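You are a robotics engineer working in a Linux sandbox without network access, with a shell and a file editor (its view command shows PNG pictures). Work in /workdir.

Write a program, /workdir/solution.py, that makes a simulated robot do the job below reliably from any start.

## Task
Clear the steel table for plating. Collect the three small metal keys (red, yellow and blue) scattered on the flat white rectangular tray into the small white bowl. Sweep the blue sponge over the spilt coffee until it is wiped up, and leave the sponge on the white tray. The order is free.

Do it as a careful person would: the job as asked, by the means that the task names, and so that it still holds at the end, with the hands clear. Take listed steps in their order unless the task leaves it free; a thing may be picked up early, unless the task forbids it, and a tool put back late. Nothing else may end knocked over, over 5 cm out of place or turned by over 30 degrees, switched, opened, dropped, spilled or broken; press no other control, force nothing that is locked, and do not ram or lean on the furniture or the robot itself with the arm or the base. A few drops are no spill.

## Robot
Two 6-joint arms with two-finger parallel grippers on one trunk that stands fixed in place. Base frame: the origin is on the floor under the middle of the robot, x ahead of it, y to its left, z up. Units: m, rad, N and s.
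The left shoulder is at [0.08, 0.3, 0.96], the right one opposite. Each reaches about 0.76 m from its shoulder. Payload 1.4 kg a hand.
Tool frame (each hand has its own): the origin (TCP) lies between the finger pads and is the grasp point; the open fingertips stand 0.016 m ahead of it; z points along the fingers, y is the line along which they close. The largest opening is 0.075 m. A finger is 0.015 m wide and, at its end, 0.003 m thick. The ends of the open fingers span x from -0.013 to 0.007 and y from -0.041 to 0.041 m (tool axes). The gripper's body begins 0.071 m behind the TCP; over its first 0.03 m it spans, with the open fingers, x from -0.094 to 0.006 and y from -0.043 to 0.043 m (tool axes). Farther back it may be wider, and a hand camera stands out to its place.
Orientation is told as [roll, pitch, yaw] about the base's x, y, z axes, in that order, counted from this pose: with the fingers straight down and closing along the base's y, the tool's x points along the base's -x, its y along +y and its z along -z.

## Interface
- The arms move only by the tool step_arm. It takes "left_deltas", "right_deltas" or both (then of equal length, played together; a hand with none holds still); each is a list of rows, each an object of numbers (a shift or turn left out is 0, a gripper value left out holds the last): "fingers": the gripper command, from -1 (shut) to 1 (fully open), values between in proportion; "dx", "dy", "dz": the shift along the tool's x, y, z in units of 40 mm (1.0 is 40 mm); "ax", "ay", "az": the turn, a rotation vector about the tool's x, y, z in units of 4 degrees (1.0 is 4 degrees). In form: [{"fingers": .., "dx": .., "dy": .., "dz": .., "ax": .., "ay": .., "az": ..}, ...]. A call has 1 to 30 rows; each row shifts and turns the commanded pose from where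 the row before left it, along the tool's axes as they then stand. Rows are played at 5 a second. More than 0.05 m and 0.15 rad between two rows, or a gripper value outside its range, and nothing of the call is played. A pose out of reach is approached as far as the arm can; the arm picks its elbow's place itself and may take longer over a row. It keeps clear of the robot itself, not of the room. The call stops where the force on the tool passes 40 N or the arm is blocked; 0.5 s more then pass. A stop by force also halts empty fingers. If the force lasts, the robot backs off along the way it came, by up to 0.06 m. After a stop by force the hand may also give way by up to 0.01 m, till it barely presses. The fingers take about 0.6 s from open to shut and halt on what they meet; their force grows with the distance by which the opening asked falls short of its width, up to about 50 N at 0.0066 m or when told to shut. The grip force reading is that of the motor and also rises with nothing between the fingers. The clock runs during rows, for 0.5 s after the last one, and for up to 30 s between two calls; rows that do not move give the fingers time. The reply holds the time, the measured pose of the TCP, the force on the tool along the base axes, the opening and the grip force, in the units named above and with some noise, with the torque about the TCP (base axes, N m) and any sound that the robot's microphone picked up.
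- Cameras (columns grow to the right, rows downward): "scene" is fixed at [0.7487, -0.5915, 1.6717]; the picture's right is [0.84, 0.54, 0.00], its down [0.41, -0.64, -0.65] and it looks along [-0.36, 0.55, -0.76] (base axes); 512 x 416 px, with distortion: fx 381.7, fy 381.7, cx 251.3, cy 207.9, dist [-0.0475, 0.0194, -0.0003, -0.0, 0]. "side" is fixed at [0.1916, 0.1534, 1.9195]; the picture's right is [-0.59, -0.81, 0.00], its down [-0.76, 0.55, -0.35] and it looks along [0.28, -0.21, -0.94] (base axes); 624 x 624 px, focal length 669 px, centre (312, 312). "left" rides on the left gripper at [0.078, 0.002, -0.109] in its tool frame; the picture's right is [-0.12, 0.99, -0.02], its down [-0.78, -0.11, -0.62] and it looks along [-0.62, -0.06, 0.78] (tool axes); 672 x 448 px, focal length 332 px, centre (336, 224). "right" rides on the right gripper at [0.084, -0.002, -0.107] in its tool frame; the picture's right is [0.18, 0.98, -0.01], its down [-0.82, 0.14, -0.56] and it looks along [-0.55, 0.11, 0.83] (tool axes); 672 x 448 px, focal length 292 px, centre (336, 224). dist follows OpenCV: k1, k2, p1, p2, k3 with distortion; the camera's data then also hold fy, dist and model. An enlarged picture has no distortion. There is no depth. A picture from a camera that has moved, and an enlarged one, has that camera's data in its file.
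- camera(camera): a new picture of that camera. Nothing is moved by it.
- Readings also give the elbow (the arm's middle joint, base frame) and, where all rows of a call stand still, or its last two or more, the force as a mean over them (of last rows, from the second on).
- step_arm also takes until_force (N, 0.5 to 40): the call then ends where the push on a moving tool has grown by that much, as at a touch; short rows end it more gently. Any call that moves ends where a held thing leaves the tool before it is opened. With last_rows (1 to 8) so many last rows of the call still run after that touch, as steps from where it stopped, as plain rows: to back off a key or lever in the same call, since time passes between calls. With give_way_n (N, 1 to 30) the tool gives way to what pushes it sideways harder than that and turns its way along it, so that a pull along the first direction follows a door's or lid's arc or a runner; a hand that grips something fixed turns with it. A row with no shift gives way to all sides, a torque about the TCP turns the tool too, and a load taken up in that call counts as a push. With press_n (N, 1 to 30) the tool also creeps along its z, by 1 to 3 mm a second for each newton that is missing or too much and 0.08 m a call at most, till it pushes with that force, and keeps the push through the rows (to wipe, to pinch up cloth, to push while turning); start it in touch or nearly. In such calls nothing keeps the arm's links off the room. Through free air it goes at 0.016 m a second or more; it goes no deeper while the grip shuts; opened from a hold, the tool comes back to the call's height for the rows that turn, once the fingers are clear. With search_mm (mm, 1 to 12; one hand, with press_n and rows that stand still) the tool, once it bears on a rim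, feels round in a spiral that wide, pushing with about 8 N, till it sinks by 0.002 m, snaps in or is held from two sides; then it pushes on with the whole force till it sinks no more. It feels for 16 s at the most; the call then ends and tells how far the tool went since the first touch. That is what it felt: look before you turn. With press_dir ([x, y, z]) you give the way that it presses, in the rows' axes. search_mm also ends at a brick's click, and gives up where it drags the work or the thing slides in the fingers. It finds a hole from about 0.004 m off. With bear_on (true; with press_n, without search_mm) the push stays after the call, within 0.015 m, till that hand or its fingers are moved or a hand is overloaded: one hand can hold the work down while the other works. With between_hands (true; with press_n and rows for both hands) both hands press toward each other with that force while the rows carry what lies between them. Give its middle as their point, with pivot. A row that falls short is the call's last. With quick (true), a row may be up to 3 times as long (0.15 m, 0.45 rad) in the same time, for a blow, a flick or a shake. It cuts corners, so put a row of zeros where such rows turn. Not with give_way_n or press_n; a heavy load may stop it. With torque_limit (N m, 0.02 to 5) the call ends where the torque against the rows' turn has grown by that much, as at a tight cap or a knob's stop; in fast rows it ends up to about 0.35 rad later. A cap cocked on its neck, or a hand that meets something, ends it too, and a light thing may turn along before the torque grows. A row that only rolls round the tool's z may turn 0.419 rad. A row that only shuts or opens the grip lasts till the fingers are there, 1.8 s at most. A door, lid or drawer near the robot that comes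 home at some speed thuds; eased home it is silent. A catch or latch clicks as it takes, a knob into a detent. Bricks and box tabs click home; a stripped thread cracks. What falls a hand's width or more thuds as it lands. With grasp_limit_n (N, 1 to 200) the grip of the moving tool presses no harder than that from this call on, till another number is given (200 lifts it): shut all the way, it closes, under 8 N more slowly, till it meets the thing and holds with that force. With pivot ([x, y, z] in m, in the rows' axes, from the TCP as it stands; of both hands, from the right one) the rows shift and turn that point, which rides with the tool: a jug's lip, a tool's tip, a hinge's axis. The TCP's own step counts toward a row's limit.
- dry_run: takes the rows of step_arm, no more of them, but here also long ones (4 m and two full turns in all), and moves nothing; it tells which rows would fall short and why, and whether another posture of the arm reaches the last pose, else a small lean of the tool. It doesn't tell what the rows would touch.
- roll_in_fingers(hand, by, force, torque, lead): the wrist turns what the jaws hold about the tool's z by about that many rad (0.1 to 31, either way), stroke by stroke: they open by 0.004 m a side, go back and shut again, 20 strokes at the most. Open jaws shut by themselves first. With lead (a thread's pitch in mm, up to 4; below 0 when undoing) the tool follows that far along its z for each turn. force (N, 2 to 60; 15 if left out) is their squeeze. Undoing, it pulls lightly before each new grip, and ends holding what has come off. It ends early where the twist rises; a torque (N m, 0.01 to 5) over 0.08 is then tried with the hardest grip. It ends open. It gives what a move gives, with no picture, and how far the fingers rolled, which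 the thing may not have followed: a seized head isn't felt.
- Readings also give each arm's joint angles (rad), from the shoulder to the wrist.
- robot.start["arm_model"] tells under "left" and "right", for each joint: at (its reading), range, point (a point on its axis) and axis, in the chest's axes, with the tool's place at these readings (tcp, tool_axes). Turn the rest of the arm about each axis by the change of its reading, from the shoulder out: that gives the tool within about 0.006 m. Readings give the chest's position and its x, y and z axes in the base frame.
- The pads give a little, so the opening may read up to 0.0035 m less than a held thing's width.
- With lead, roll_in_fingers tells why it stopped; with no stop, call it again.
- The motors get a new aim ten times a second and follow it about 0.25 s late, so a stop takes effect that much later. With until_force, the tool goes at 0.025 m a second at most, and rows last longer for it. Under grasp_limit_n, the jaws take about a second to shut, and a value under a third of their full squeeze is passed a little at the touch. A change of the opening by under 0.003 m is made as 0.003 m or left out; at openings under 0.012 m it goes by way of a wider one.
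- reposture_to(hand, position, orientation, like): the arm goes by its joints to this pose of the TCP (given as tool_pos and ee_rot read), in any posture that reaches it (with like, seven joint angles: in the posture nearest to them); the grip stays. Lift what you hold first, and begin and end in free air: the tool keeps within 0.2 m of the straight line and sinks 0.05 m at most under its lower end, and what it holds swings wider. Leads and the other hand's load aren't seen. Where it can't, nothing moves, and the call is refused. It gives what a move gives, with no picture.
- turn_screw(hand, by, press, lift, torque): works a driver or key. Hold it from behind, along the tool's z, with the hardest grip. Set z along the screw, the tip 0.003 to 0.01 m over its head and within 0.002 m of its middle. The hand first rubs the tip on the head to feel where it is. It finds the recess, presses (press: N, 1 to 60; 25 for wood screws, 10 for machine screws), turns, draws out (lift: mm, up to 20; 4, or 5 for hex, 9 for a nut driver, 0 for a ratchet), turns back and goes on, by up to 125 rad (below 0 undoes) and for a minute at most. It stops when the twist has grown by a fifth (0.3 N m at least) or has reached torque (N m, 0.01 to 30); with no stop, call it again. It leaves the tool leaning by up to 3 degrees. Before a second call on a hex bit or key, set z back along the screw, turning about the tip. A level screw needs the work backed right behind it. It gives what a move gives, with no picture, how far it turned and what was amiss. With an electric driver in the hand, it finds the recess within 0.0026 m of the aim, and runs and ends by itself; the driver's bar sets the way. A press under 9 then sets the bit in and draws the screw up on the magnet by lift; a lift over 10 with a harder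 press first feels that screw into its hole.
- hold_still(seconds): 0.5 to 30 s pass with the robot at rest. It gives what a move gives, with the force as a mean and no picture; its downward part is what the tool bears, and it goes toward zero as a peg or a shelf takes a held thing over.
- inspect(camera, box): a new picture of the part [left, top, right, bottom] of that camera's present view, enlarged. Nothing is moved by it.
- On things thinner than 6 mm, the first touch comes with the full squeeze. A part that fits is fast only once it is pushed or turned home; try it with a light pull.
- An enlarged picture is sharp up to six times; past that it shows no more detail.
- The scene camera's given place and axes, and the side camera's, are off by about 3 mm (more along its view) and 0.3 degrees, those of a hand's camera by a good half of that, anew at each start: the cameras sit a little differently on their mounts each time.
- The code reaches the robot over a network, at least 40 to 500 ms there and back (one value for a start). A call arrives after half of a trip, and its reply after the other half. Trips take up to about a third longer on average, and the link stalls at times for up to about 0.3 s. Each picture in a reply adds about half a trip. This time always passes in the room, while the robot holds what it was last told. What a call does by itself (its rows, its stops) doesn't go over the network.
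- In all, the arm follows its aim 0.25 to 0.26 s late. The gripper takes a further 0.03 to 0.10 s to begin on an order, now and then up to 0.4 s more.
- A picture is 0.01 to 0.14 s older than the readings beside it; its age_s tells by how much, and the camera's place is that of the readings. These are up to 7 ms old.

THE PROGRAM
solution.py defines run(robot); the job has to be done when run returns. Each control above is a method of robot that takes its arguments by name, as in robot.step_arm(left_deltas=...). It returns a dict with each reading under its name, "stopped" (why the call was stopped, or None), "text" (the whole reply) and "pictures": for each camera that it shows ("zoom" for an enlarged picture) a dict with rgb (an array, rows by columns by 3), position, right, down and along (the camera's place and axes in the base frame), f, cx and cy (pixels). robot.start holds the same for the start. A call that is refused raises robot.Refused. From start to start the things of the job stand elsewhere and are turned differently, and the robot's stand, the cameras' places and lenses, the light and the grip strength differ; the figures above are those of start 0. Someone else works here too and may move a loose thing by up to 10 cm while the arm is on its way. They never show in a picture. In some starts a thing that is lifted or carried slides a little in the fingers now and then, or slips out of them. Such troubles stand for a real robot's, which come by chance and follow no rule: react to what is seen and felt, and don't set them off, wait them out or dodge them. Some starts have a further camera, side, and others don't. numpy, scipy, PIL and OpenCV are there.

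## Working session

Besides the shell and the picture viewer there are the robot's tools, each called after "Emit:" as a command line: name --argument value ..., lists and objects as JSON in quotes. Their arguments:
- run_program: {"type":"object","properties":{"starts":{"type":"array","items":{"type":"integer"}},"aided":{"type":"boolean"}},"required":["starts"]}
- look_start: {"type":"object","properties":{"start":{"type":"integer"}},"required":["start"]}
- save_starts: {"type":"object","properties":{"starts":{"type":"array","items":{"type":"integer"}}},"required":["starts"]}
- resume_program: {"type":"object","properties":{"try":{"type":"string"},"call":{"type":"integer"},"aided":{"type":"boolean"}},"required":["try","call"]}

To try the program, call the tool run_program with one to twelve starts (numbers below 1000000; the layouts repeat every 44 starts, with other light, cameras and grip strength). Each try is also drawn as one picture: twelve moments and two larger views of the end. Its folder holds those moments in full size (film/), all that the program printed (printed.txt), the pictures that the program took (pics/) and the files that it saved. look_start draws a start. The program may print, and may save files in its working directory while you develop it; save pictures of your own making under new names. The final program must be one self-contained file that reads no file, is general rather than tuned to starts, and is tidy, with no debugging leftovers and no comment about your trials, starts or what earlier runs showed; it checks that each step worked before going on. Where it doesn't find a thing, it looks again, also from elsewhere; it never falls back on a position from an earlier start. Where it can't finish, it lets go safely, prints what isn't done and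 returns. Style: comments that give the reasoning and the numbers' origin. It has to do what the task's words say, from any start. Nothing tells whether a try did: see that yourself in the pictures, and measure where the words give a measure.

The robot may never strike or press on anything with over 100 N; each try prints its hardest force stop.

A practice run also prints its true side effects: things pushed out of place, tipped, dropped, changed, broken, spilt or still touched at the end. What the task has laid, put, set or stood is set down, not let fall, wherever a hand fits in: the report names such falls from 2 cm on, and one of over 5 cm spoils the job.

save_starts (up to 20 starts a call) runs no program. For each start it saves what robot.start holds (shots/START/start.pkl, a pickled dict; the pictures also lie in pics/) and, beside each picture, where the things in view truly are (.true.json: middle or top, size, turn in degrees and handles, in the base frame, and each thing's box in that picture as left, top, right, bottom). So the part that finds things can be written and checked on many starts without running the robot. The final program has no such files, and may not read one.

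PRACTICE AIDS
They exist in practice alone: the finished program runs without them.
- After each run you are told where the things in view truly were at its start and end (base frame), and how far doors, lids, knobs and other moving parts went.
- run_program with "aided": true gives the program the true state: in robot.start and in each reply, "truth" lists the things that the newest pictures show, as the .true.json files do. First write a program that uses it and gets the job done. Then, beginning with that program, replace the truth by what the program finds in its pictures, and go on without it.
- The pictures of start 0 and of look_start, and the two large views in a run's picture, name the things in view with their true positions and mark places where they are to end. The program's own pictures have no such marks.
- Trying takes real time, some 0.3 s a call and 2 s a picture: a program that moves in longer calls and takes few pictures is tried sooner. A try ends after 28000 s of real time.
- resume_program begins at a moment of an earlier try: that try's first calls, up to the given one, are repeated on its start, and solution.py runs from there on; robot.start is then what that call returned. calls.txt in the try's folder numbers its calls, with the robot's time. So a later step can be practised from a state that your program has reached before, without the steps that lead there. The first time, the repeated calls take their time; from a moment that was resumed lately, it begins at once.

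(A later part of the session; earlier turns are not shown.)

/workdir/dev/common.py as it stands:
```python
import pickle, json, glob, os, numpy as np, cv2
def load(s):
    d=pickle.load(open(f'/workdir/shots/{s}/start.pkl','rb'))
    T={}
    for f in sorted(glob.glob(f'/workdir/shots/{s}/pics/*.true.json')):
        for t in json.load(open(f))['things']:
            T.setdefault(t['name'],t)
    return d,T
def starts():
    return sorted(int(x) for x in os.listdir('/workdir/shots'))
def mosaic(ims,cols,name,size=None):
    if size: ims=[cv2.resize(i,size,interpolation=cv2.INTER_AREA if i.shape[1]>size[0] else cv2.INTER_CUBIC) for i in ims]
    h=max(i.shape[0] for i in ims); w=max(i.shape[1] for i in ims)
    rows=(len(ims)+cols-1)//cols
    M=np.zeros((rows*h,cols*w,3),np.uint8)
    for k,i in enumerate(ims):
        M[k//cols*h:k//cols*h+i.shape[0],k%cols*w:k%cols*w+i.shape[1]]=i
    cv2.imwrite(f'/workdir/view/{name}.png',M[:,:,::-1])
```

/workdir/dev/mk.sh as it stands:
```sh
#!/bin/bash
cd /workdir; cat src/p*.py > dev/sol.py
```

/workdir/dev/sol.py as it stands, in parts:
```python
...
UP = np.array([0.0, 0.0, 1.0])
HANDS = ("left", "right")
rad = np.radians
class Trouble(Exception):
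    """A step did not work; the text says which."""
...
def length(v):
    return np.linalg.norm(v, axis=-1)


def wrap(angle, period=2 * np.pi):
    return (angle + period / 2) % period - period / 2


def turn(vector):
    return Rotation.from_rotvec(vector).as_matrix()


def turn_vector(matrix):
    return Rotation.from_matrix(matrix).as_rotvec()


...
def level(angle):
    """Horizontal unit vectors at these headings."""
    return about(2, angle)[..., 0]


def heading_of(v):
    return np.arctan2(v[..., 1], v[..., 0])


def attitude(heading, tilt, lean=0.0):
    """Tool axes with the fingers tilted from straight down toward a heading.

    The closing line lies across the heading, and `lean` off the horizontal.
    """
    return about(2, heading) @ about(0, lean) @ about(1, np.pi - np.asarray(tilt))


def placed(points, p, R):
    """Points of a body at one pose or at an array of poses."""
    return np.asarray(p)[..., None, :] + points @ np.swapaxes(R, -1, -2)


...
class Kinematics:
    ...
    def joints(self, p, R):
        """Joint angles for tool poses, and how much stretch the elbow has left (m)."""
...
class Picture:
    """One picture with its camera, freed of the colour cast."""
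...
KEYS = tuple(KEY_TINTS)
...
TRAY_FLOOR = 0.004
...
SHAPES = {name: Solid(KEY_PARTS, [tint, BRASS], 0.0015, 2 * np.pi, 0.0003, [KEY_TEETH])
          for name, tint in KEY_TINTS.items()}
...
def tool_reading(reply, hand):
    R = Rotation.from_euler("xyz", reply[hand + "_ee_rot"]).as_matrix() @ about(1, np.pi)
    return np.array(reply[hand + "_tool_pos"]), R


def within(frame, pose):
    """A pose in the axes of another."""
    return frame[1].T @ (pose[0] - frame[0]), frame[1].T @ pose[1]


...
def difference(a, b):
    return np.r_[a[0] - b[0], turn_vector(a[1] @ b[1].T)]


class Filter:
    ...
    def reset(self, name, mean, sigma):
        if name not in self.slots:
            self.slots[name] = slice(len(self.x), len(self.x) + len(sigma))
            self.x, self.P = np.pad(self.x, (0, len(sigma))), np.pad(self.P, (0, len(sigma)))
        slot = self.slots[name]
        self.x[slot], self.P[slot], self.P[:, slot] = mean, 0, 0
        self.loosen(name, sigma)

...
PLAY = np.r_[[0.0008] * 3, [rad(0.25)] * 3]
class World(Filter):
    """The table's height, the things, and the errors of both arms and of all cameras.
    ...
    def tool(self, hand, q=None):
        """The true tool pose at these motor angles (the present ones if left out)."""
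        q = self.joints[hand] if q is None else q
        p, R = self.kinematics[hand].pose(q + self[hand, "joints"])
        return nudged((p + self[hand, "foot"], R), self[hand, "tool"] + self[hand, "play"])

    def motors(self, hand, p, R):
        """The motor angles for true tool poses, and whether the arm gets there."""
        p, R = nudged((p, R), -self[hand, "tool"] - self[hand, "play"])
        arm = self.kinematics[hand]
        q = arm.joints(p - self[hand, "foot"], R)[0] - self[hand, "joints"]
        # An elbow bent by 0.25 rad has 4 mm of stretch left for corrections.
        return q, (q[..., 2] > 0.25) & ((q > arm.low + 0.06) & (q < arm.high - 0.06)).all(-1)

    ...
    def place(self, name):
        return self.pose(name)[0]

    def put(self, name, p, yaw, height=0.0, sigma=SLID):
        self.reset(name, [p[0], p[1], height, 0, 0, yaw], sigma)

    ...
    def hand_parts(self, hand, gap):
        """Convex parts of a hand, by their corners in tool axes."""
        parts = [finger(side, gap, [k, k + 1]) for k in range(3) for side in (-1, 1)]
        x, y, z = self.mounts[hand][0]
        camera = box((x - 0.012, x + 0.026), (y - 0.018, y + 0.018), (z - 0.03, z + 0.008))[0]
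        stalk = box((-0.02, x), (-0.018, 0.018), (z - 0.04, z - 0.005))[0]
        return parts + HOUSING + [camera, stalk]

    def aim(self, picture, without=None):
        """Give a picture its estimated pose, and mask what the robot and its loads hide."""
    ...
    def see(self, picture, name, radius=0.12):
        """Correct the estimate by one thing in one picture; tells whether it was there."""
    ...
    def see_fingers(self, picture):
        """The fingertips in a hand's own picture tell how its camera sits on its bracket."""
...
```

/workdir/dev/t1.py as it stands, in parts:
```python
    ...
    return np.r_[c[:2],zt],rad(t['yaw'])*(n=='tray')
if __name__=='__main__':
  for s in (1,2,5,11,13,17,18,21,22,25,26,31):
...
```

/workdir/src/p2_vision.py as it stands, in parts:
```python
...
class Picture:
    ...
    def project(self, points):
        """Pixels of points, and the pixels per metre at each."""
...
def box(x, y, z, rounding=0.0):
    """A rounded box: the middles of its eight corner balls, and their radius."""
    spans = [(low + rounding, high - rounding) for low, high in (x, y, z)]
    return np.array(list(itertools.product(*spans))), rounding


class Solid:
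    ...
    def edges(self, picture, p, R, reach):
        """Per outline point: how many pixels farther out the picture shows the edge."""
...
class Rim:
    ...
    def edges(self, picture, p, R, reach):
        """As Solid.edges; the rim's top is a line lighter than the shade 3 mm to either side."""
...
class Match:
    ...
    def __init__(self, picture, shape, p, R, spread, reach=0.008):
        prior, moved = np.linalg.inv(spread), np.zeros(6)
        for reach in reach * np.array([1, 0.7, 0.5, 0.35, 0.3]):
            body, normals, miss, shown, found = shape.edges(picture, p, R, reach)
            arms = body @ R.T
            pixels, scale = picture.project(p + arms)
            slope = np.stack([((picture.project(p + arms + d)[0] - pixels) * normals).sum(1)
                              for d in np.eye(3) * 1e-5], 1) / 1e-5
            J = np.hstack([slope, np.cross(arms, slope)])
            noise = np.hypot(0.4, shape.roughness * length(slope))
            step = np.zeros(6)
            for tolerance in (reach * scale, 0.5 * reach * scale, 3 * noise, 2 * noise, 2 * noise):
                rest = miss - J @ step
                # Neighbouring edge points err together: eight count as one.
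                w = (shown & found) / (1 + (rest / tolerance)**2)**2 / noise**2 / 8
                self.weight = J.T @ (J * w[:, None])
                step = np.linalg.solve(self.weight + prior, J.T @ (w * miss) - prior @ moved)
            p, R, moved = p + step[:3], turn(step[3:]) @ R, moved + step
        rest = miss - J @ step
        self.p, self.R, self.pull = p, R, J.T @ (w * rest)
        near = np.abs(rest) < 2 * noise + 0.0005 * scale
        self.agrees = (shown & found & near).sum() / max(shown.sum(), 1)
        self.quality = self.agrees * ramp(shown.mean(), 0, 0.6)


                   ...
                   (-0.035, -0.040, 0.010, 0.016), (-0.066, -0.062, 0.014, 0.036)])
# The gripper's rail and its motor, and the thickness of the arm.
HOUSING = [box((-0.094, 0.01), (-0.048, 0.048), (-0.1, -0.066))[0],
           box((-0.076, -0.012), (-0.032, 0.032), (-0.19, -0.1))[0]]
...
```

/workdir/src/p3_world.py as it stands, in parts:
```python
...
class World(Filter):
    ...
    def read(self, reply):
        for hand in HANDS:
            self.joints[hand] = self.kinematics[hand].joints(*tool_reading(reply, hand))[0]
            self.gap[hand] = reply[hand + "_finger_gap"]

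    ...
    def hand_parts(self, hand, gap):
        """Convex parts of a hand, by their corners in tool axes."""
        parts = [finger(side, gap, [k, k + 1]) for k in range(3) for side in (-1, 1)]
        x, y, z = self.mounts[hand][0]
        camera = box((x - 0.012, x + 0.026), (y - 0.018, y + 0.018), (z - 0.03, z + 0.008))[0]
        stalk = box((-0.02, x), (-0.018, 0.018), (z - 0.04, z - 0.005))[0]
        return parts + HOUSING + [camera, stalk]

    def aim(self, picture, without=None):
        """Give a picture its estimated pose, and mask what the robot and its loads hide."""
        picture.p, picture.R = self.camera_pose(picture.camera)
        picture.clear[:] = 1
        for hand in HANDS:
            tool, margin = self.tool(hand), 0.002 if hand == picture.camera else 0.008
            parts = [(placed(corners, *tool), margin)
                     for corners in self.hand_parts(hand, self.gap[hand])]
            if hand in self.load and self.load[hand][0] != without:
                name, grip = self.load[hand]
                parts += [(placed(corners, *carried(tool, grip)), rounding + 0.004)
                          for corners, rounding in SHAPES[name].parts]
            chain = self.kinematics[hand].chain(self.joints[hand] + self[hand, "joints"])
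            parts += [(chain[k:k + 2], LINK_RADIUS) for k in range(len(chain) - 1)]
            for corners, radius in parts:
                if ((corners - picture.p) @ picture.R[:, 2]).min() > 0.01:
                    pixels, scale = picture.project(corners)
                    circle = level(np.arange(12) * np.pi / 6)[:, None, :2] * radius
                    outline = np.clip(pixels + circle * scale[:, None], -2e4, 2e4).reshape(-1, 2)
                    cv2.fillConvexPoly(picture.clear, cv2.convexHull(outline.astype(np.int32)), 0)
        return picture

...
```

View /workdir/view/z.png

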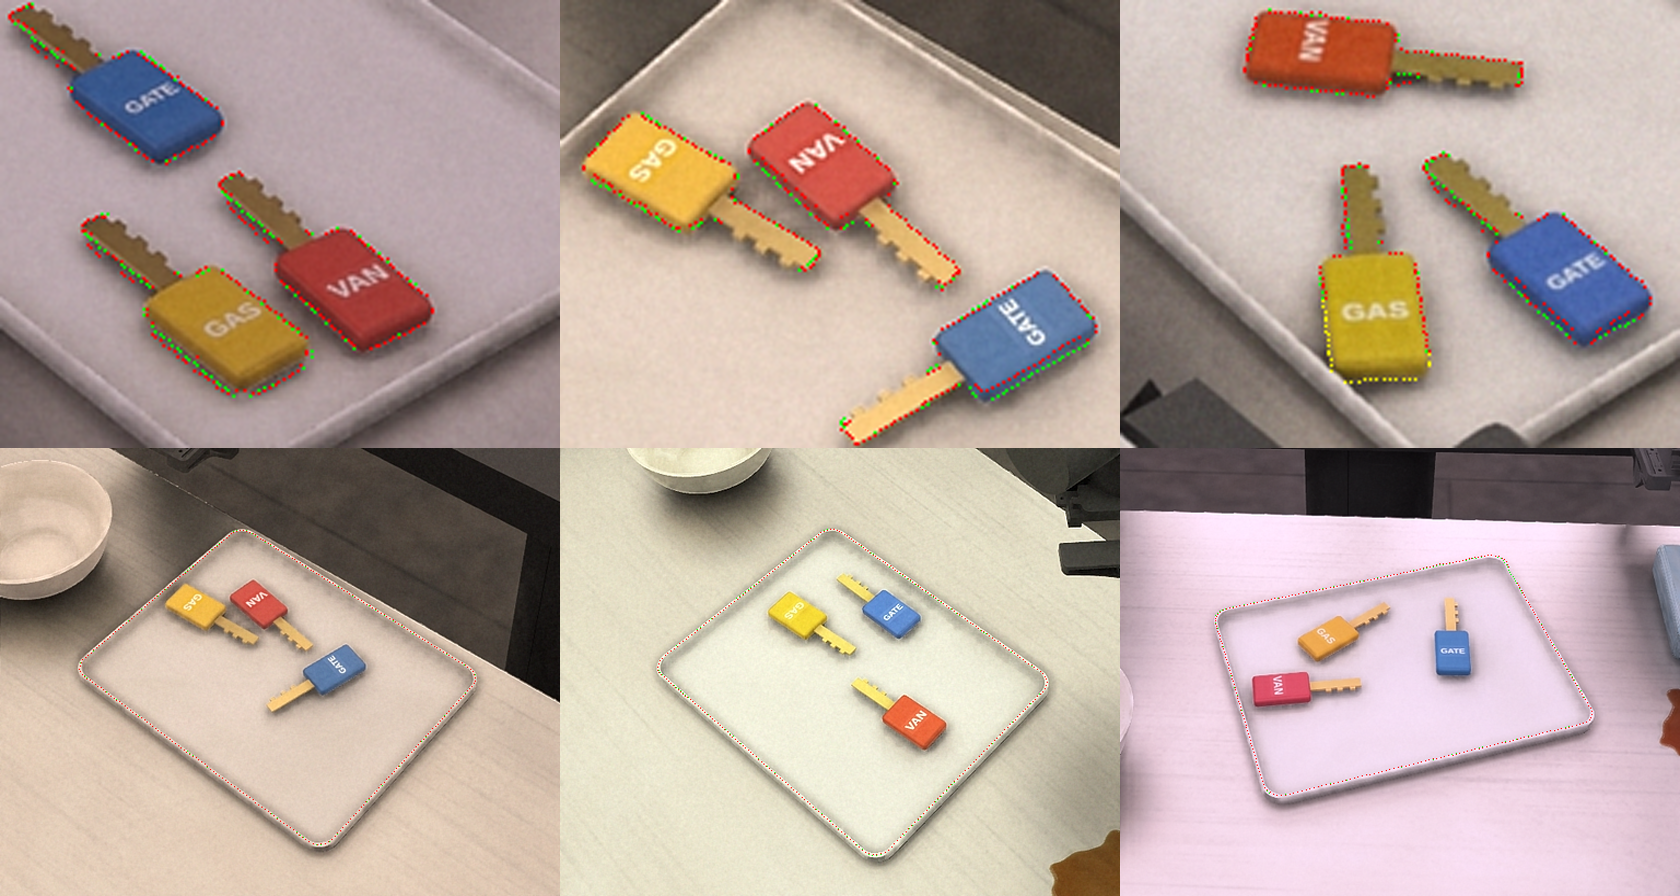

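```bash
cd /workdir && python - <<'E'
s=open('src/p2_vision.py').read()
a=s.index("        prior, moved = np.linalg.inv(spread)"); b=s.index("        near = np.abs(rest)")
s=s[:a]+'''        prior, moved = np.linalg.inv(spread), np.zeros(6)
        for reach in reach * np.array([1, 0.7, 0.5, 0.35, 0.3]):
            body, normals, miss, shown, found = shape.edges(picture, p, R, reach)
            arms = body @ R.T
            pixels, scale = picture.project(p + arms)
            slope = np.stack([((picture.project(p + arms + d)[0] - pixels) * normals).sum(1)
                              for d in np.eye(3) * 1e-5], 1) / 1e-5
            J = np.hstack([slope, np.cross(arms, slope)])
            noise = np.hypot(0.7, shape.roughness * length(slope))
            step = np.zeros(6)
            for tolerance in (reach * scale, 0.5 * reach * scale, 3 * noise, 2 * noise, 2 * noise):
                rest = miss - J @ step
                # Neighbouring edge points err together: eight count as one. Shade and
                # blur also swell or shrink the whole outline, which tells no distance.
                w = (shown & found) / (1 + (rest / tolerance)**2)**2 / noise**2 / 8
                swell = 0.6 * noise
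                gain = J.T * w - np.outer(J.T @ (w * swell), w * swell) / (1 + w @ swell**2)
                step = np.linalg.solve(gain @ J + prior, gain @ miss - prior @ moved)
            p, R, moved = p + step[:3], turn(step[3:]) @ R, moved + step
        rest = miss - J @ step
        self.p, self.R, self.weight, self.pull = p, R, gain @ J, gain @ rest
'''+s[b:]
open('src/p2_vision.py','w').write(s)
s=open('src/p3_world.py').read()
s=s.replace('''        return parts + HOUSING + [camera, stalk]''','''        rail = box((-0.094, 0.01), np.array([-1, 1]) * max(0.048, gap / 2 + 0.036), (-0.1, -0.066))
        motor = box((-0.076, -0.012), (-0.032, 0.032), (-0.19, -0.1))
        return parts + [corners for corners, _ in (rail, motor, stalk, camera)]''')
s=s.replace("camera = box((x - 0.012, x + 0.026), (y - 0.018, y + 0.018), (z - 0.03, z + 0.008))[0]","camera = box((x - 0.012, x + 0.026), (y - 0.016, y + 0.016), (z - 0.03, z + 0.006))")
s=s.replace("stalk = box((-0.02, x), (-0.018, 0.018), (z - 0.04, z - 0.005))[0]","stalk = box((-0.02, x), (y - 0.014, y + 0.014), (z - 0.025, z))")
open('src/p3_world.py','w').write(s)
s=open('src/p2_vision.py').read()
a=s.index("# The gripper's rail and"); b=s.index("LINK_RADIUS")
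s=s[:a]+s[b:]
open('src/p2_vision.py','w').write(s)
E
cd dev; ./mk.sh; python t4.py 1 2 5 11 13 17 18 21 22 25 26 31 | cut -c1-230 | grep -v '^ '
```

```text
1 |ztray re:0.97 ye:1.00 bl:0.80 tr:0.99 |zbowl bo:0.85 |zsponge sp:0.95 |hsponge sp:0.88 |hsponge sp:0.87 |hstain |hkeys re:0.98 ye:0.98 bl:0.99 tr:1.00 |hbowl bo:1.00 |hbowl bo:0.99 |zbowl2 bo:0.69
2 |ztray re:0.98 ye:0.99 bl:0.94 tr:0.99 |zbowl bo:1.00 |zsponge sp:1.00 |hsponge sp:0.85 |hsponge sp:1.00 |hstain |hkeys re:0.97 ye:1.00 bl:1.00 tr:0.89 |hbowl bo:0.99 |hbowl bo:0.80 |zbowl2 bo:1.00
5 |ztray re:0.84 ye:1.00 bl:0.76 tr:1.00 |zbowl bo:1.00 |zsponge sp:1.00 |hsponge sp:0.87 |hsponge sp:0.86 |hstain |hkeys re:0.99 ye:0.98 bl:1.00 tr:0.96 |hbowl bo:1.00 |hbowl bo:0.92 |zbowl2 bo:1.00
11 |ztray re:1.00 ye:0.88 bl:0.98 tr:1.00 |zbowl bo:0.99 |zsponge sp:1.00 |hsponge sp:0.85 |hsponge sp:0.84 |hstain |hkeys re:0.97 ye:1.00 bl:0.94 tr:0.94 |hbowl bo:1.00 |hbowl bo:0.99 |zbowl2 bo:--
13 |ztray re:1.00 ye:1.00 MOVED bl:1.00 tr:1.00 |zbowl bo:1.00 |zsponge sp:1.00 |hsponge sp:0.87 |hsponge sp:0.88 |hstain |hkeys re:1.00 ye:0.98 bl:1.00 tr:0.99 |hbowl bo:0.99 |hbowl bo:0.98 |zbowl2 bo:0.95
17 |ztray re:0.99 ye:0.84 bl:0.90 tr:0.98 |zbowl bo:0.95 |zsponge sp:1.00 |hsponge sp:1.00 |hsponge sp:1.00 |hstain |hkeys re:0.99 ye:1.00 bl:1.00 tr:0.86 |hbowl bo:0.88 |hbowl bo:1.00 |zbowl2 bo:1.00
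18 |ztray re:0.94 ye:1.00 bl:0.79 tr:1.00 |zbowl bo:1.00 |zsponge sp:0.84 |hsponge sp:1.00 |hsponge sp:1.00 |hstain |hkeys re:0.97 ye:1.00 bl:0.99 tr:1.00 |hbowl bo:0.99 |hbowl bo:1.00 MOVED |zbowl2 bo:0.90
21 |ztray re:0.93 ye:0.86 bl:0.94 tr:1.00 |zbowl bo:1.00 |zsponge sp:1.00 |hsponge sp:1.00 |hsponge sp:1.00 |hstain |hkeys re:0.97 ye:0.98 bl:0.96 tr:0.99 |hbowl bo:0.98 |hbowl bo:1.00 |zbowl2 bo:--
22 |ztray re:1.00 ye:0.88 MOVED bl:1.00 MOVED tr:0.98 |zbowl bo:0.87 |zsponge sp:0.97 |hsponge sp:0.95 |hsponge sp:0.90 |hstain |hkeys re:0.97 ye:1.00 bl:0.93 tr:1.00 |hbowl bo:0.96 |hbowl bo:0.93 |zbowl2 bo:0.80
25 |ztray re:1.00 ye:1.00 MOVED bl:0.85 tr:1.00 |zbowl bo:1.00 |zsponge sp:1.00 |hsponge sp:1.00 |hsponge sp:0.99 |hstain |hkeys re:1.00 ye:0.99 bl:0.99 tr:1.00 |hbowl bo:1.00 |hbowl bo:0.90 MOVED |zbowl2 bo:0.99
26 |ztray re:1.00 ye:0.83 MOVED bl:0.95 MOVED tr:1.00 |zbowl bo:1.00 |zsponge sp:0.86 |hsponge sp:0.99 |hsponge sp:1.00 |hstain |hkeys re:0.96 ye:1.00 bl:0.99 tr:0.99 |hbowl bo:0.98 |hbowl bo:-- |zbowl2 bo:0.73 MOVED
31 |ztray re:0.99 ye:1.00 bl:0.98 tr:0.99 |zbowl bo:0.83 |zsponge sp:0.88 |hsponge sp:0.99 |hsponge sp:0.86 |hstain |hkeys re:0.98 ye:0.98 bl:1.00 tr:0.77 |hbowl bo:0.67 |hbowl bo:0.85 |zbowl2 bo:0.86
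```

```bash
cd /workdir && cat > src/p4_motion.py <<'E'


# -------------------------------------------------------------------- moving

OPEN = 0.075
# Hand and load cross the table this high: over the bowl and the stacked plates
# (65 mm), with room for the arm's sag.
CROSSING = 0.085
FAST, SLOW = 0.025, 0.008  # metres a row


class Arm:
    """Drives one arm along paths of motor angles, which it sends as rows of step_arm."""

    def __init__(self, robot, world, hand):
        self.robot, self.world, self.hand = robot, world, hand
        self.kinematics = world.kinematics[hand]
        self.reply, self.gap = robot.start, world.gap[hand]
        self.take_reading_as_command()
        swing = self.goal[0]
        self.home = self.kinematics.joints(self.kinematics.foot + 0.24 * level(swing) + 0.06 * UP,
                                           attitude(swing, rad(10)))[0]

    def take_reading_as_command(self):
        self.command = tool_reading(self.reply, self.hand)
        self.goal, self.trim = self.world.joints[self.hand], np.zeros(6)

    def pose(self, q=None):
        return self.world.tool(self.hand, q)

    def radial(self, p):
        """The distance and the heading of a place from this arm's foot."""
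        d = p - self.kinematics.foot
        return length(d[..., :2]), heading_of(d)

    def play(self, path, rest=1, **options):
        """One row for each set of motor angles, and `rest` rows for the arm to catch up."""
        rows = []
        for pose in [self.kinematics.pose(q) for q in path] + [None] * rest:
            shift, R = within(self.command, pose or self.command)
            values = [*(shift / 0.04), *(turn_vector(R) / rad(4)), min(2 * self.gap / OPEN - 1, 1)]
            rows.append(dict(zip(("dx", "dy", "dz", "ax", "ay", "az", "fingers"),
                                 map(float, np.round(values, 7)))))
            self.command = pose or self.command
        self.world.reset((self.hand, "play"), 0.8 * self.world[self.hand, "play"], PLAY)
        for first in range(0, len(rows), 30):
            self.reply = self.robot.step_arm(**{self.hand + "_deltas": rows[first:first + 30]},
                                             **options)
            self.world.read(self.reply)
            short = [name for name in self.reply if "out of reach" in name]
            if self.reply["stopped"] or short:
                self.take_reading_as_command()
                raise Trouble(f"the {self.hand} arm stopped: {self.reply['stopped'] or short[0]}")

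    def go(self, *goals, pace=FAST, rest=1):
        """Move through sets of motor angles, at most `pace` metres a row."""
        path = []
        for goal in goals:
            way = length(difference(self.pose(goal), self.pose(self.goal)).reshape(2, 3))
            # A turn counts by how far it swings the camera and the wrist, 0.2 m from the TCP.
            count = int(max(way[0], 0.2 * way[1], 0.2 * np.abs(goal - self.goal).max()) / pace) + 1
            path += list(np.linspace(self.goal, goal, count + 1)[1:] + self.trim)
            self.goal = goal
        low = np.maximum(self.kinematics.low + 0.01, [-9, -9, 0.18, -9, -9, -9])
        self.play(np.clip(path, low, self.kinematics.high - 0.01), rest)

    def lag(self):
        """From the goal to where the TCP has got."""
        return self.pose()[0] - self.pose(self.goal)[0]

    def settle(self, tolerance=0.0015):
        """Friction leaves the joints short of their goal: aim past it by what is missing."""
        for _ in range(4):
            if length(self.lag()) < tolerance:
                break
            self.trim = np.clip(self.trim + self.goal - self.world.joints[self.hand], -0.05, 0.05)
            self.go(self.goal, rest=0)

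    def set_gap(self, gap, **options):
        self.gap = gap
        self.play([], 2, **options)

    def raised(self, q, height):
        """The TCP straight up by `height`; a stretched arm has to tilt the hand for that."""
        p, R = self.pose(q)
        tilts = rad(np.arange(0, 30, 1.0))
        R = turn(np.outer(tilts, np.cross(level(q[0]), UP))) @ R
        options, reached = self.world.motors(self.hand, p + UP * height, R)
        by_shoulder = q - np.eye(6)[1] * height / self.radial(p)[0]
        return options[reached][0] if reached.any() else by_shoulder

    def lowest(self, q):
        """The height over the table of the lowest point of the hand and its load."""
        points = self.world.hand_parts(self.hand, self.world.gap[self.hand])
        if self.hand in self.world.load:
            name, grip = self.world.load[self.hand]
            points += [placed(corners, *grip) for corners, _ in SHAPES[name].parts]
        return placed(np.vstack(points), *self.pose(q))[:, 2].min() - self.world.table

    def above(self, q, height=CROSSING):
        for _ in range(3):
            missing = height - self.lowest(q)
            if missing > 0.002:
                q = self.raised(q, missing)
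        return q

    def vertical(self, low, high):
        """Motor angles every 25 mm on the straight way up from one set to another."""
        rise = self.pose(high)[0][2] - self.pose(low)[0][2]
        return [low] + [self.raised(low, h) for h in np.arange(0.024, rise - 0.01, 0.024)] + [high]

    def lift(self, height=CROSSING, pace=FAST):
        self.go(*self.vertical(self.goal, self.above(self.goal, height))[1:], pace=pace)

    def lower(self, goal, pace=FAST):
        self.go(*self.vertical(goal, self.goal)[-2::-1], pace=pace)

    def travel(self, goal, height=CROSSING):
        """Up, across and, if the goal lies lower, down to it."""
        count = int(np.abs(goal - self.goal).max() / 0.11) + 2
        across = [self.above(q, height) for q in np.linspace(self.goal, goal, count)]
        self.trim = np.zeros(6)
        self.go(*self.vertical(self.goal, across[0])[1:-1], *across,
                *self.vertical(goal, across[-1])[-2::-1])
E
cat > src/p5_eyes.py <<'E'


# ------------------------------------------------------------------- looking

class Eyes:
    """Takes pictures and hands what they show to the world."""

    def __init__(self, robot, world):
        self.robot, self.world = robot, world

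    def take(self, camera):
        data = self.robot.camera(camera=camera)["pictures"][camera]
        picture = Picture(camera, data, self.world.white[camera])
        if camera in HANDS:
            self.world.see_fingers(picture)
        return self.world.aim(picture)

    def enlarge(self, camera, centre, radius):
        """A fixed camera's view of the ball round a place, or None if it doesn't face it."""
        whole = self.world.aim(self.world.cameras[camera])
        size = np.array(whole.clear.shape[::-1])
        pixel, scale = whole.project(centre)
        if (pixel < 0).any() or (pixel > size).any():
            return None
        half = size * np.clip(radius * scale / size.min(), 1 / 12, 1 / 2)
        pixel = np.clip(pixel, half, size - half)
        reply = self.robot.inspect(camera=camera,
                                   box=[int(v) for v in (*(pixel - half), *(pixel + half))])
        return self.world.aim(Picture(camera, reply["pictures"]["zoom"], self.world.white[camera]))
E
cat > dev/harness.py <<'E'


# ===== development harness
import pickle, traceback, time as _time
np.set_printoptions(precision=1, suppress=True, linewidth=200, floatmode='fixed')
NAMES={'red key':'van key','yellow key':'gas key','blue key':'gate key','sponge':'blue sponge','tray':'flat white tray','bowl':'soup bowl'}
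def true(T,n):
    t=T[NAMES[n]]; c=np.array(t['centre']); zt=T['flat white tray']['foot_top_z'][0]
    if 'key' in n:
        a=rad(t['yaw']+90); return c-level(a)*.02-UP*.0045,a
    if n=='sponge':
        k=np.array(t['corners']); return np.r_[c[:2],zt],heading_of(k[0]-k[3]+k[1]-k[2])
    return np.r_[c[:2],zt],rad(t['yaw'])*(n=='tray')
class Rec:
    def __init__(s,robot):
        s._r=robot; s.start=robot.start; s.Refused=robot.Refused; s.log=[]; s.T={}; s.keep('start',{},robot.start); s.f=open('trace.txt','w')
    def keep(s,name,kw,r):
        for t in r.get('truth',[]): s.T[t['name']]=t
        r=dict(r); r['pictures']={c:dict(d,rgb=cv2.imencode('.png',d['rgb'])[1]) for c,d in r.get('pictures',{}).items()}
        s.log.append((name,kw,r))
    def say(s,*a): print(len(s.log)-1,*a,file=s.f,flush=True)
    def __getattr__(s,name):
        def call(**kw):
            r=getattr(s._r,name)(**kw); s.keep(name,kw,r); return r
        return call
    def save(s): pickle.dump(s.log,open('log.pkl','wb'))
E
cat > dev/e_common.py <<'E'
class X:
    def __init__(s,robot):
        s.r=r=Rec(robot); s.w=w=World(r.start); s.e=Eyes(r,w); s.A={h:Arm(r,w,h) for h in HANDS}; s.T0=dict(r.T)
        for n in NAMES: p,a=true(r.T,n); w.put(n,p,a,TRAY_FLOOR*('key' in n),np.array([.0005,.0005,.0003,.003,.003,.01]))
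        w.reset('table',true(r.T,'tray')[0][2],[.0005])
        for a in s.A.values(): a.go(a.home)
    def show(s,h,tag):
        a=s.A[h]; s.r.say(tag,'t',a.reply['time_s'],'lag',a.lag()*1e3,'low %.1f'%(a.lowest(None)*1e3),'F',a.reply[h+'_ft_force'],'gap',a.reply[h+'_finger_gap'],a.reply[h+'_finger_force'],{k:v for k,v in a.reply.items() if 'sound' in k or 'heard' in k} or '')
    def look(s,h,names):
        pic=s.e.take(h); s.r.say('look',[s.w.see(pic,n) for n in names]); return pic
    def truth(s,n):
        t=s.r.T[NAMES[n]]; s.r.say('  T',n,{k:v for k,v in t.items() if k not in('name','box','size')})
def run(robot):
    x=X(robot)
    try: experiment(x)
    except Exception: x.r.say(traceback.format_exc()); print(traceback.format_exc()[-300:])
    finally: x.r.save()
E
cat > dev/e1.py <<'E'
def experiment(x):
    w,a,h=x.w,x.A['left'],'left'
    def grasp():
        p,R=w.pose('sponge'); q,ok=w.motors(h,p+UP*.024,attitude(heading_of(R[:,0]),rad(30))); assert ok; return q
    a.travel(a.above(grasp())); x.look(h,['sponge'])
    a.lower(a.raised(grasp(),.05)); a.settle(); x.look(h,['sponge'])
    a.go(a.raised(grasp(),.032),pace=SLOW); x.show(h,'pre'); a.settle(); x.show(h,'settled'); x.look(h,['sponge'])
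    a.lower(grasp(),SLOW); x.show(h,'down'); x.e.take(h); x.truth('sponge')
    p,R=w.pose('sponge'); S=p+R@[.12,-.015,0]
    for g in (.062,.056,.05,.044): a.set_gap(g); x.show(h,'gap %.3f'%g)
    x.e.take(h); x.e.enlarge('scene',S-R[:,0]*.05,.13); x.truth('sponge')
    p0,R0=a.pose(a.goal)
    def to(dx,dy,dz,pace=.012):
        q,ok=w.motors(h,p0+R@[dx,dy,dz],R0); assert ok; a.go(q,pace=pace); x.show(h,'to %s'%[dx,dy,dz])
    to(0,0,.02); to(0,-.015,.02); to(0,-.015,0)
    for dz in (0,-.005,-.01,-.015):
        to(0,-.015,dz); to(.06,-.015,dz); to(.12,-.015,dz); x.e.enlarge('scene',S-R[:,0]*.05,.13); x.truth('sponge'); to(.06,-.015,dz); to(0,-.015,dz); x.e.enlarge('scene',S-R[:,0]*.05,.13); x.truth('sponge')
    a.lift(.12); x.show(h,'up'); x.e.take(h); x.e.enlarge('side',S,.07)
E
cat > dev/build.sh <<'E'
#!/bin/bash
cd /workdir; dev/mk.sh; cat dev/sol.py dev/harness.py "$@" > solution.py
E
chmod +x dev/build.sh; dev/build.sh dev/e_common.py dev/e1.py
```

```text
(no output)
```

Emit:
run_program --starts '[0,18]' --aided true

```text
start 0: the program ran to its end; ended at 18 s after 13 calls; force stops 0; side effects: sponge is still touched; sponge was laid on the spill, not wiped over it; picture: runs/006_start0/film.png
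truly, at the start (base frame, m): van key middle [0.404, -0.122, 0.889], turned 9.0 degrees; soup bowl middle [0.548, -0.312, 0.908], turned -86.0 degrees; gas key middle [0.458, -0.142, 0.889], turned -7.0 degrees; gate key middle [0.472, -0.058, 0.889], turned 45.0 degrees; blue sponge middle [0.483, 0.273, 0.898]; flat white tray middle [0.481, -0.073, 0.886], turned 1.0 degrees; plating table left drawer middle [0.548, -0.255, 0.742], slid to 0.0 (shut 0.0, open 0.4); dinner plate middle [0.579, -0.596, 0.889], turned -34.0 degrees; dinner plate middle [0.579, -0.596, 0.895], turned -34.0 degrees; dinner plate middle [0.579, -0.596, 0.902], turned -34.0 degrees; dinner plate middle [0.579, -0.596, 0.908], turned -34.0 degrees; dinner plate middle [0.579, -0.596, 0.915], turned -34.0 degrees; dinner plate middle [0.579, -0.596, 0.921], turned -34.0 degrees; onion middle [0.358, 0.556, 0.545], turned -134.0 degrees
truly, at the end (base frame, m): van key middle [0.404, -0.122, 0.889], turned 9.0 degrees; soup bowl middle [0.548, -0.312, 0.908], turned -86.0 degrees; gas key middle [0.458, -0.142, 0.889], turned -7.0 degrees; gate key middle [0.472, -0.058, 0.889], turned 45.0 degrees; blue sponge middle [0.484, 0.272, 0.898]; flat white tray middle [0.481, -0.073, 0.886], turned 1.0 degrees; plating table left drawer middle [0.548, -0.255, 0.742], slid to 0.0 (shut 0.0, open 0.4); water bottle middle [0.814, 0.5, 1.044], turned -178.0 degrees; dinner plate middle [0.579, -0.596, 0.921], turned -34.0 degrees; dinner plate middle [0.579, -0.596, 0.915], turned -34.0 degrees; dinner plate middle [0.579, -0.596, 0.908], turned -34.0 degrees; dinner plate middle [0.579, -0.596, 0.902], turned -34.0 degrees; dinner plate middle [0.579, -0.596, 0.895], turned -34.0 degrees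; dinner plate middle [0.579, -0.596, 0.889], turned -34.0 degrees
truly, parts that move: plating table left drawer slides from 0 (shut) to 400 (open) mm: 0 at the start, 0 to 0 on the way, 0 at the end
~~~~~~~~~^^^^^^^^^^^^^^^^^^
  File "solution.py", line 761, in play
    raise Trouble(f"the {self.hand} arm stopped: {self.reply['stopped'] or short[0]}")
<run_path>.Trouble: the left arm stopped: stopped in row 1 (left hand): the held thing left the tool; the commanded pose is now the measured one

start 18: the program ran to its end; ended at 21 s after 13 calls; force stops 0; side effects: sponge is still touched; sponge was laid on the spill, not wiped over it; picture: runs/006_start18/film.png
truly, at the start (base frame, m): van key middle [0.462, -0.117, 0.897], turned 18.0 degrees; soup bowl middle [0.555, -0.293, 0.917], turned 90.0 degrees; gas key middle [0.406, -0.072, 0.897], turned 8.0 degrees; gate key middle [0.447, -0.021, 0.897], turned -116.0 degrees; blue sponge middle [0.476, 0.3, 0.906]; flat white tray middle [0.479, -0.036, 0.895], turned 2.0 degrees; spoon middle [0.379, -0.225, 0.72], turned -89.0 degrees; spoon middle [0.427, -0.224, 0.72], turned -92.0 degrees; plating table left drawer middle [0.457, -0.23, 0.75], slid to 0.075 (shut 0.0, open 0.4); spoon middle [0.477, -0.222, 0.72], turned -90.0 degrees; dinner plate middle [0.486, -0.501, 0.897], turned -58.0 degrees; dinner plate middle [0.486, -0.501, 0.904], turned -58.0 degrees; dinner plate middle [0.486, -0.501, 0.91], turned -58.0 degrees; dinner plate middle [0.486, -0.501, 0.917], turned -58.0 degrees; dinner plate middle [0.486, -0.501, 0.923], turned -58.0 degrees; dinner plate middle [0.486, -0.501, 0.93], turned -58.0 degrees
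truly, at the end (base frame, m): van key middle [0.462, -0.117, 0.897], turned 18.0 degrees; soup bowl middle [0.555, -0.293, 0.917], turned 90.0 degrees; gas key middle [0.406, -0.072, 0.897], turned 8.0 degrees; gate key middle [0.447, -0.021, 0.897], turned -116.0 degrees; blue sponge middle [0.477, 0.301, 0.906]; flat white tray middle [0.479, -0.036, 0.895], turned 2.0 degrees; dinner plate middle [0.486, -0.501, 0.93], turned -58.0 degrees; dinner plate middle [0.486, -0.501, 0.923], turned -58.0 degrees; dinner plate middle [0.486, -0.501, 0.917], turned -58.0 degrees; dinner plate middle [0.486, -0.501, 0.91], turned -58.0 degrees; dinner plate middle [0.486, -0.501, 0.904], turned -58.0 degrees; dinner plate middle [0.486, -0.501, 0.897], turned -58.0 degrees; spoon middle [0.379, -0.225, 0.72], turned -89.0 degrees; plating table left drawer middle [0.457, -0.23, 0.75], slid to 0.075 (shut 0.0, open 0.4); spoon middle [0.427, -0.224, 0.72], turned -92.0 degrees; water bottle middle [0.805, 0.535, 1.053], turned -165.0 degrees
truly, parts that move: plating table left drawer slides from 0 (shut) to 400 (open) mm: 75 at the start, 75 to 75 on the way, 75 at the end
~~~~~~~~~^^^^^^^^^^^^^^^^^^
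  File "solution.py", line 761, in play
    raise Trouble(f"the {self.hand} arm stopped: {self.reply['stopped'] or short[0]}")
<run_path>.Trouble: the left arm stopped: stopped in row 2 (left hand): the held thing left the tool; the commanded pose is now the measured one
```

```bash
cd /workdir && cut -c1-220 runs/006_start0/trace.txt | head -14; cut -c1-220 runs/006_start18/trace.txt | head -11; cat > dev/lg.py <<'E'
from t1 import *
import glob
def log(run):
    L=pickle.load(open(glob.glob(f'/workdir/runs/{run}/log.pkl')[0],'rb'))
    return L
def rgb(r,c=None):
    d=r['pictures'][c] if c else list(r['pictures'].values())[0]
    return cv2.imdecode(d['rgb'],1)
if __name__=='__main__':
    # lg.py cols width run:idx,idx ...
    cols,W=int(sys.argv[1]),int(sys.argv[2]); ims=[]
    for a in sys.argv[3:]:
        run,_,ix=a.partition(':'); L=log(run); have=[i for i,e in enumerate(L) if i and e[2]['pictures']]
        sel=[]
        for t in (ix or '0-9999').split(','):
            lo,_,hi=t.partition('-'); sel+=[i for i in have if int(lo)<=i<=int(hi or lo)]
        for i in sel:
            im=cv2.resize(rgb(L[i][2]),(W,W*3//4),interpolation=cv2.INTER_AREA); cv2.putText(im,'%s:%d'%(run.split('start')[1],i),(3,14),0,.5,(255,0,255),1); ims.append(im)
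    mosaic(ims,cols,'z'); print(len(ims))
E
cd dev; python lg.py 4 400 006_start0 006_start18; python -c "
from lg import *
for e in log('006_start18')[-2:]: print(e[1],e[2]['text'][:700])"
```

```text
4 look [True]
7 look [True]
8 pre t 12.4 lag [-0.6 -1.2 -0.3] low 39.6 F [-0.2, 0.0, 1.7] gap 0.075 0.0 
8 settled t 12.4 lag [-0.6 -1.2 -0.3] low 39.6 F [-0.2, 0.0, 1.7] gap 0.075 0.0 
9 look [True]
10 down t 14.7 lag [-1.1 -1.7 -0.5] low 7.7 F [-0.1, 0.8, 2.8] gap 0.075 0.0 
11   T sponge {'centre': [0.483, 0.273, 0.898], 'corners': [[0.537, 0.242, 0.9], [0.536, 0.307, 0.896], [0.43, 0.305, 0.9], [0.431, 0.239, 0.9]], 'top_z': 0.915}
12 gap 0.062 t 16.5 lag [-0.5 -1.1 -1.5] low 6.6 F [-1.7, 0.1, 1.6] gap 0.0627 3.2 
13 Traceback (most recent call last):
  File "solution.py", line 902, in run
    try: experiment(x)
         ~~~~~~~~~~^^^
  File "solution.py", line 914, in experiment
    for g in (.062,.056,.05,.044): a.set_gap(g); x.show(h,'gap %.3f'%g)
4 look [True]
7 look [True]
8 pre t 13.5 lag [ 0.1 -0.3  0.9] low 40.8 F [-2.9, -0.1, 0.3] gap 0.0749 0.1 
8 settled t 13.5 lag [ 0.1 -0.3  0.9] low 40.8 F [-2.9, -0.1, 0.3] gap 0.0749 0.1 
9 look [True]
10 down t 16.0 lag [ 0.3  0.2 -0.2] low 7.8 F [0.2, -0.2, 1.0] gap 0.0749 0.0 
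11   T sponge {'centre': [0.476, 0.3, 0.906], 'corners': [[0.53, 0.268, 0.909], [0.529, 0.333, 0.904], [0.424, 0.333, 0.909], [0.424, 0.267, 0.909]], 'top_z': 0.924}
12 gap 0.062 t 18.6 lag [ 1.1  0.5 -1.7] low 6.5 F [0.8, -0.2, 1.8] gap 0.0605 4.1 
13 Traceback (most recent call last):
  File "solution.py", line 902, in run
    try: experiment(x)
8
{'left_deltas': [{'dx': 0.0, 'dy': 0.0, 'dz': 0.0, 'ax': 0.0, 'ay': 0.0, 'az': 0.0, 'fingers': 0.6533333}, {'dx': 0.0, 'dy': 0.0, 'dz': 0.0, 'ax': 0.0, 'ay': 0.0, 'az': 0.0, 'fingers': 0.6533333}]} time_s: 18.6
left_tool_pos: [0.4786, 0.3016, 0.903]
left_ee_rot: [0.003, -0.489, 0.035]
left_ft_force: [0.8, -0.2, 1.8]
left_mean force: [0.91, -0.51, 1.59]
left_ft_torque: [-0.02, 0.0, 0.01]
left_finger_gap: 0.0605
left_finger_force: 4.1
left_joint angles: [0.002, 0.325, 0.0, 1.785, 0.543, 1.592, 0.031]
left_elbow: [0.1641, 0.2999, 1.2101]
right_tool_pos: [0.2992, -0.3005, 1.0145]
right_ee_rot: [-0.007, -0.161, 0.003]
right_ft_force: [-0.1, 0.5, -2.8]
right_mean force: [-0.13, -0.27, -2.33]
right_ft_torque: [-0.01, -0.03, 0.05]
right_finger_gap: 0.0749
right_finger_force: 0.0
right_joint angles: [0.002, -0.096, 0.0, 1.765, 1.312, 1.576, -0.002]
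right_elbow: [0.054, -0.2998, 1.223]
left join
{'left_deltas': [{'dx': 0.0, 'dy': 0.0, 'dz': 0.0, 'ax': 0.0, 'ay': 0.0, 'az': 0.0, 'fingers': 0.4933333}, {'dx': 0.0, 'dy': 0.0, 'dz': 0.0, 'ax': 0.0, 'ay': 0.0, 'az': 0.0, 'fingers': 0.4933333}]} time_s: 20.4
left_tool_pos: [0.479, 0.3013, 0.9032]
left_ee_rot: [0.005, -0.491, 0.033]
left_ft_force: [-0.3, -0.5, 0.2]
left_mean force: [0.6, -0.1, 1.82]
left_ft_torque: [-0.01, 0.0, -0.02]
left_finger_gap: 0.0556
left_finger_force: 6.0
left_joint angles: [0.002, 0.325, 0.0, 1.787, 0.541, 1.592, 0.031]
left_elbow: [0.1641, 0.2999, 1.2101]
right_tool_pos: [0.2992, -0.3008, 1.0143]
right_ee_rot: [-0.007, -0.161, 0.003]
right_ft_force: [0.7, -0.3, 0.0]
right_mean force: [-0.56, -0.22, -2.4]
right_ft_torque: [0.02, -0.03, 0.01]
right_finger_gap: 0.0749
right_finger_force: 0.1
right_joint angles: [0.002, -0.096, 0.0, 1.765, 1.312, 1.578, -0.002]
right_elbow: [0.0549, -0.2999, 1.2229]
left joint
```

View /workdir/view/z.png

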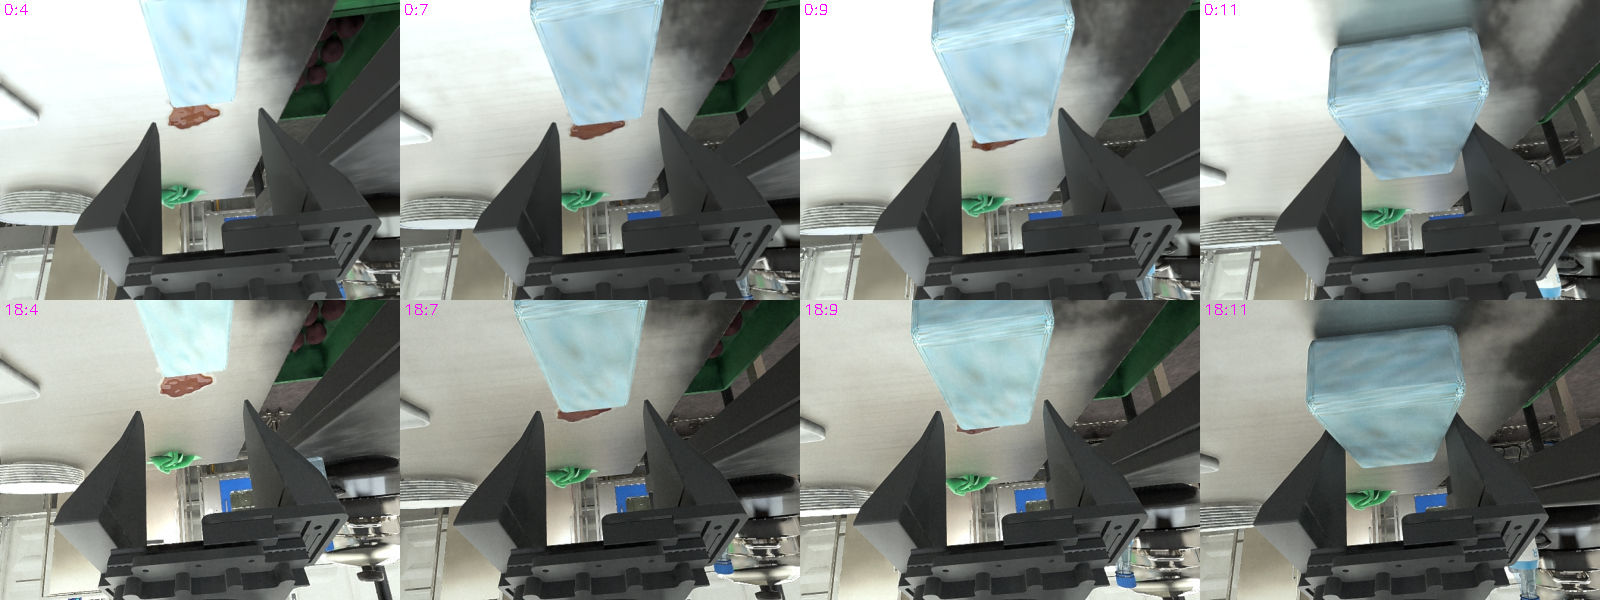

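```bash
cd /workdir && cat > dev/e1.py <<'E'
def experiment(x):
    for f in (wipe,keys):
        try: f(x)
        except Trouble as e: x.r.say(e)
def wipe(x):
    w,a,h=x.w,x.A['left'],'left'
    def grasp():
        p,R=w.pose('sponge'); q,ok=w.motors(h,p+UP*.028,attitude(heading_of(R[:,0]),rad(30))); assert ok; return q
    a.travel(a.above(grasp())); x.look(h,['sponge'])
    a.lower(a.raised(grasp(),.032)); a.settle(); x.look(h,['sponge'])
    a.lower(grasp(),SLOW); x.show(h,'down')
    p,R=w.pose('sponge'); S=p+R@[.12,-.015,0]
    a.set_gap(.04 if p[1]<.29 else .025); x.show(h,'gap')
    x.e.take(h); x.truth('sponge')
    p0,R0=a.pose(a.goal)
    def to(dx,dy,dz,pace=.012):
        q,ok=w.motors(h,p0+R@[dx,dy,dz],R0); assert ok; a.go(q,pace=pace); x.show(h,'to %s'%[dx,dy,dz])
    to(0,-.015,.02)
    for dz in (-.002,-.007,-.012):
        to(0,-.015,dz); to(.06,-.015,dz); to(.12,-.015,dz); x.e.enlarge('scene',S-R[:,0]*.05,.1); x.truth('sponge'); to(.06,-.015,dz); to(0,-.015,dz); x.e.enlarge('scene',S-R[:,0]*.05,.1)
    a.lift(.12); x.show(h,'up'); x.e.take(h); a.travel(a.home)
def keys(x):
    w,a,h=x.w,x.A['right'],'right'
    for n,mis in zip(KEYS,(0,35,60)):
        def grasp(z=0,gap=.05,d=0):
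            p,R=w.pose(n); r,az=a.radial(p); hd=az+wrap(heading_of(R[:,0])+rad(mis)-az,np.pi); A=attitude(hd,rad(25))
            q,ok=w.motors(h,p+d+UP*z-A@[0,0,.016]+UP*.0017,A); assert ok; return q
        a.gap=.045 if mis==0 else .066
        a.travel(a.above(grasp())); x.look(h,KEYS+('tray',)); x.truth(n)
        a.lower(grasp(.016)); a.settle(); x.look(h,[n]); a.go(grasp(.014),pace=SLOW); a.settle(); x.show(h,'pre')
        for z in (.003,0,-.004): a.go(grasp(z),pace=SLOW); x.show(h,'z %.3f'%z)
        a.set_gap(0); x.show(h,'shut'); a.lift(.04); x.show(h,'up'); x.e.take(h); x.truth(n); x.e.enlarge('scene',w.place(n),.06)
        a.lower(grasp(.001),SLOW); a.set_gap(.06); a.lift(); x.look(h,[n]); x.truth(n)
    a.set_gap(0); mis=0
    a.lower(grasp(.02)); a.settle(); a.go(grasp(.0095-.005),pace=SLOW); x.show(h,'press')
    for k in (1,2,3): a.go(grasp(.0045,d=np.array([0,.02*k,0])),pace=SLOW); x.show(h,'drag')
    a.lift(); x.look(h,[n]); x.truth(n); x.truth('tray')
E
dev/build.sh dev/e_common.py dev/e1.py
```

```text
(no output)
```

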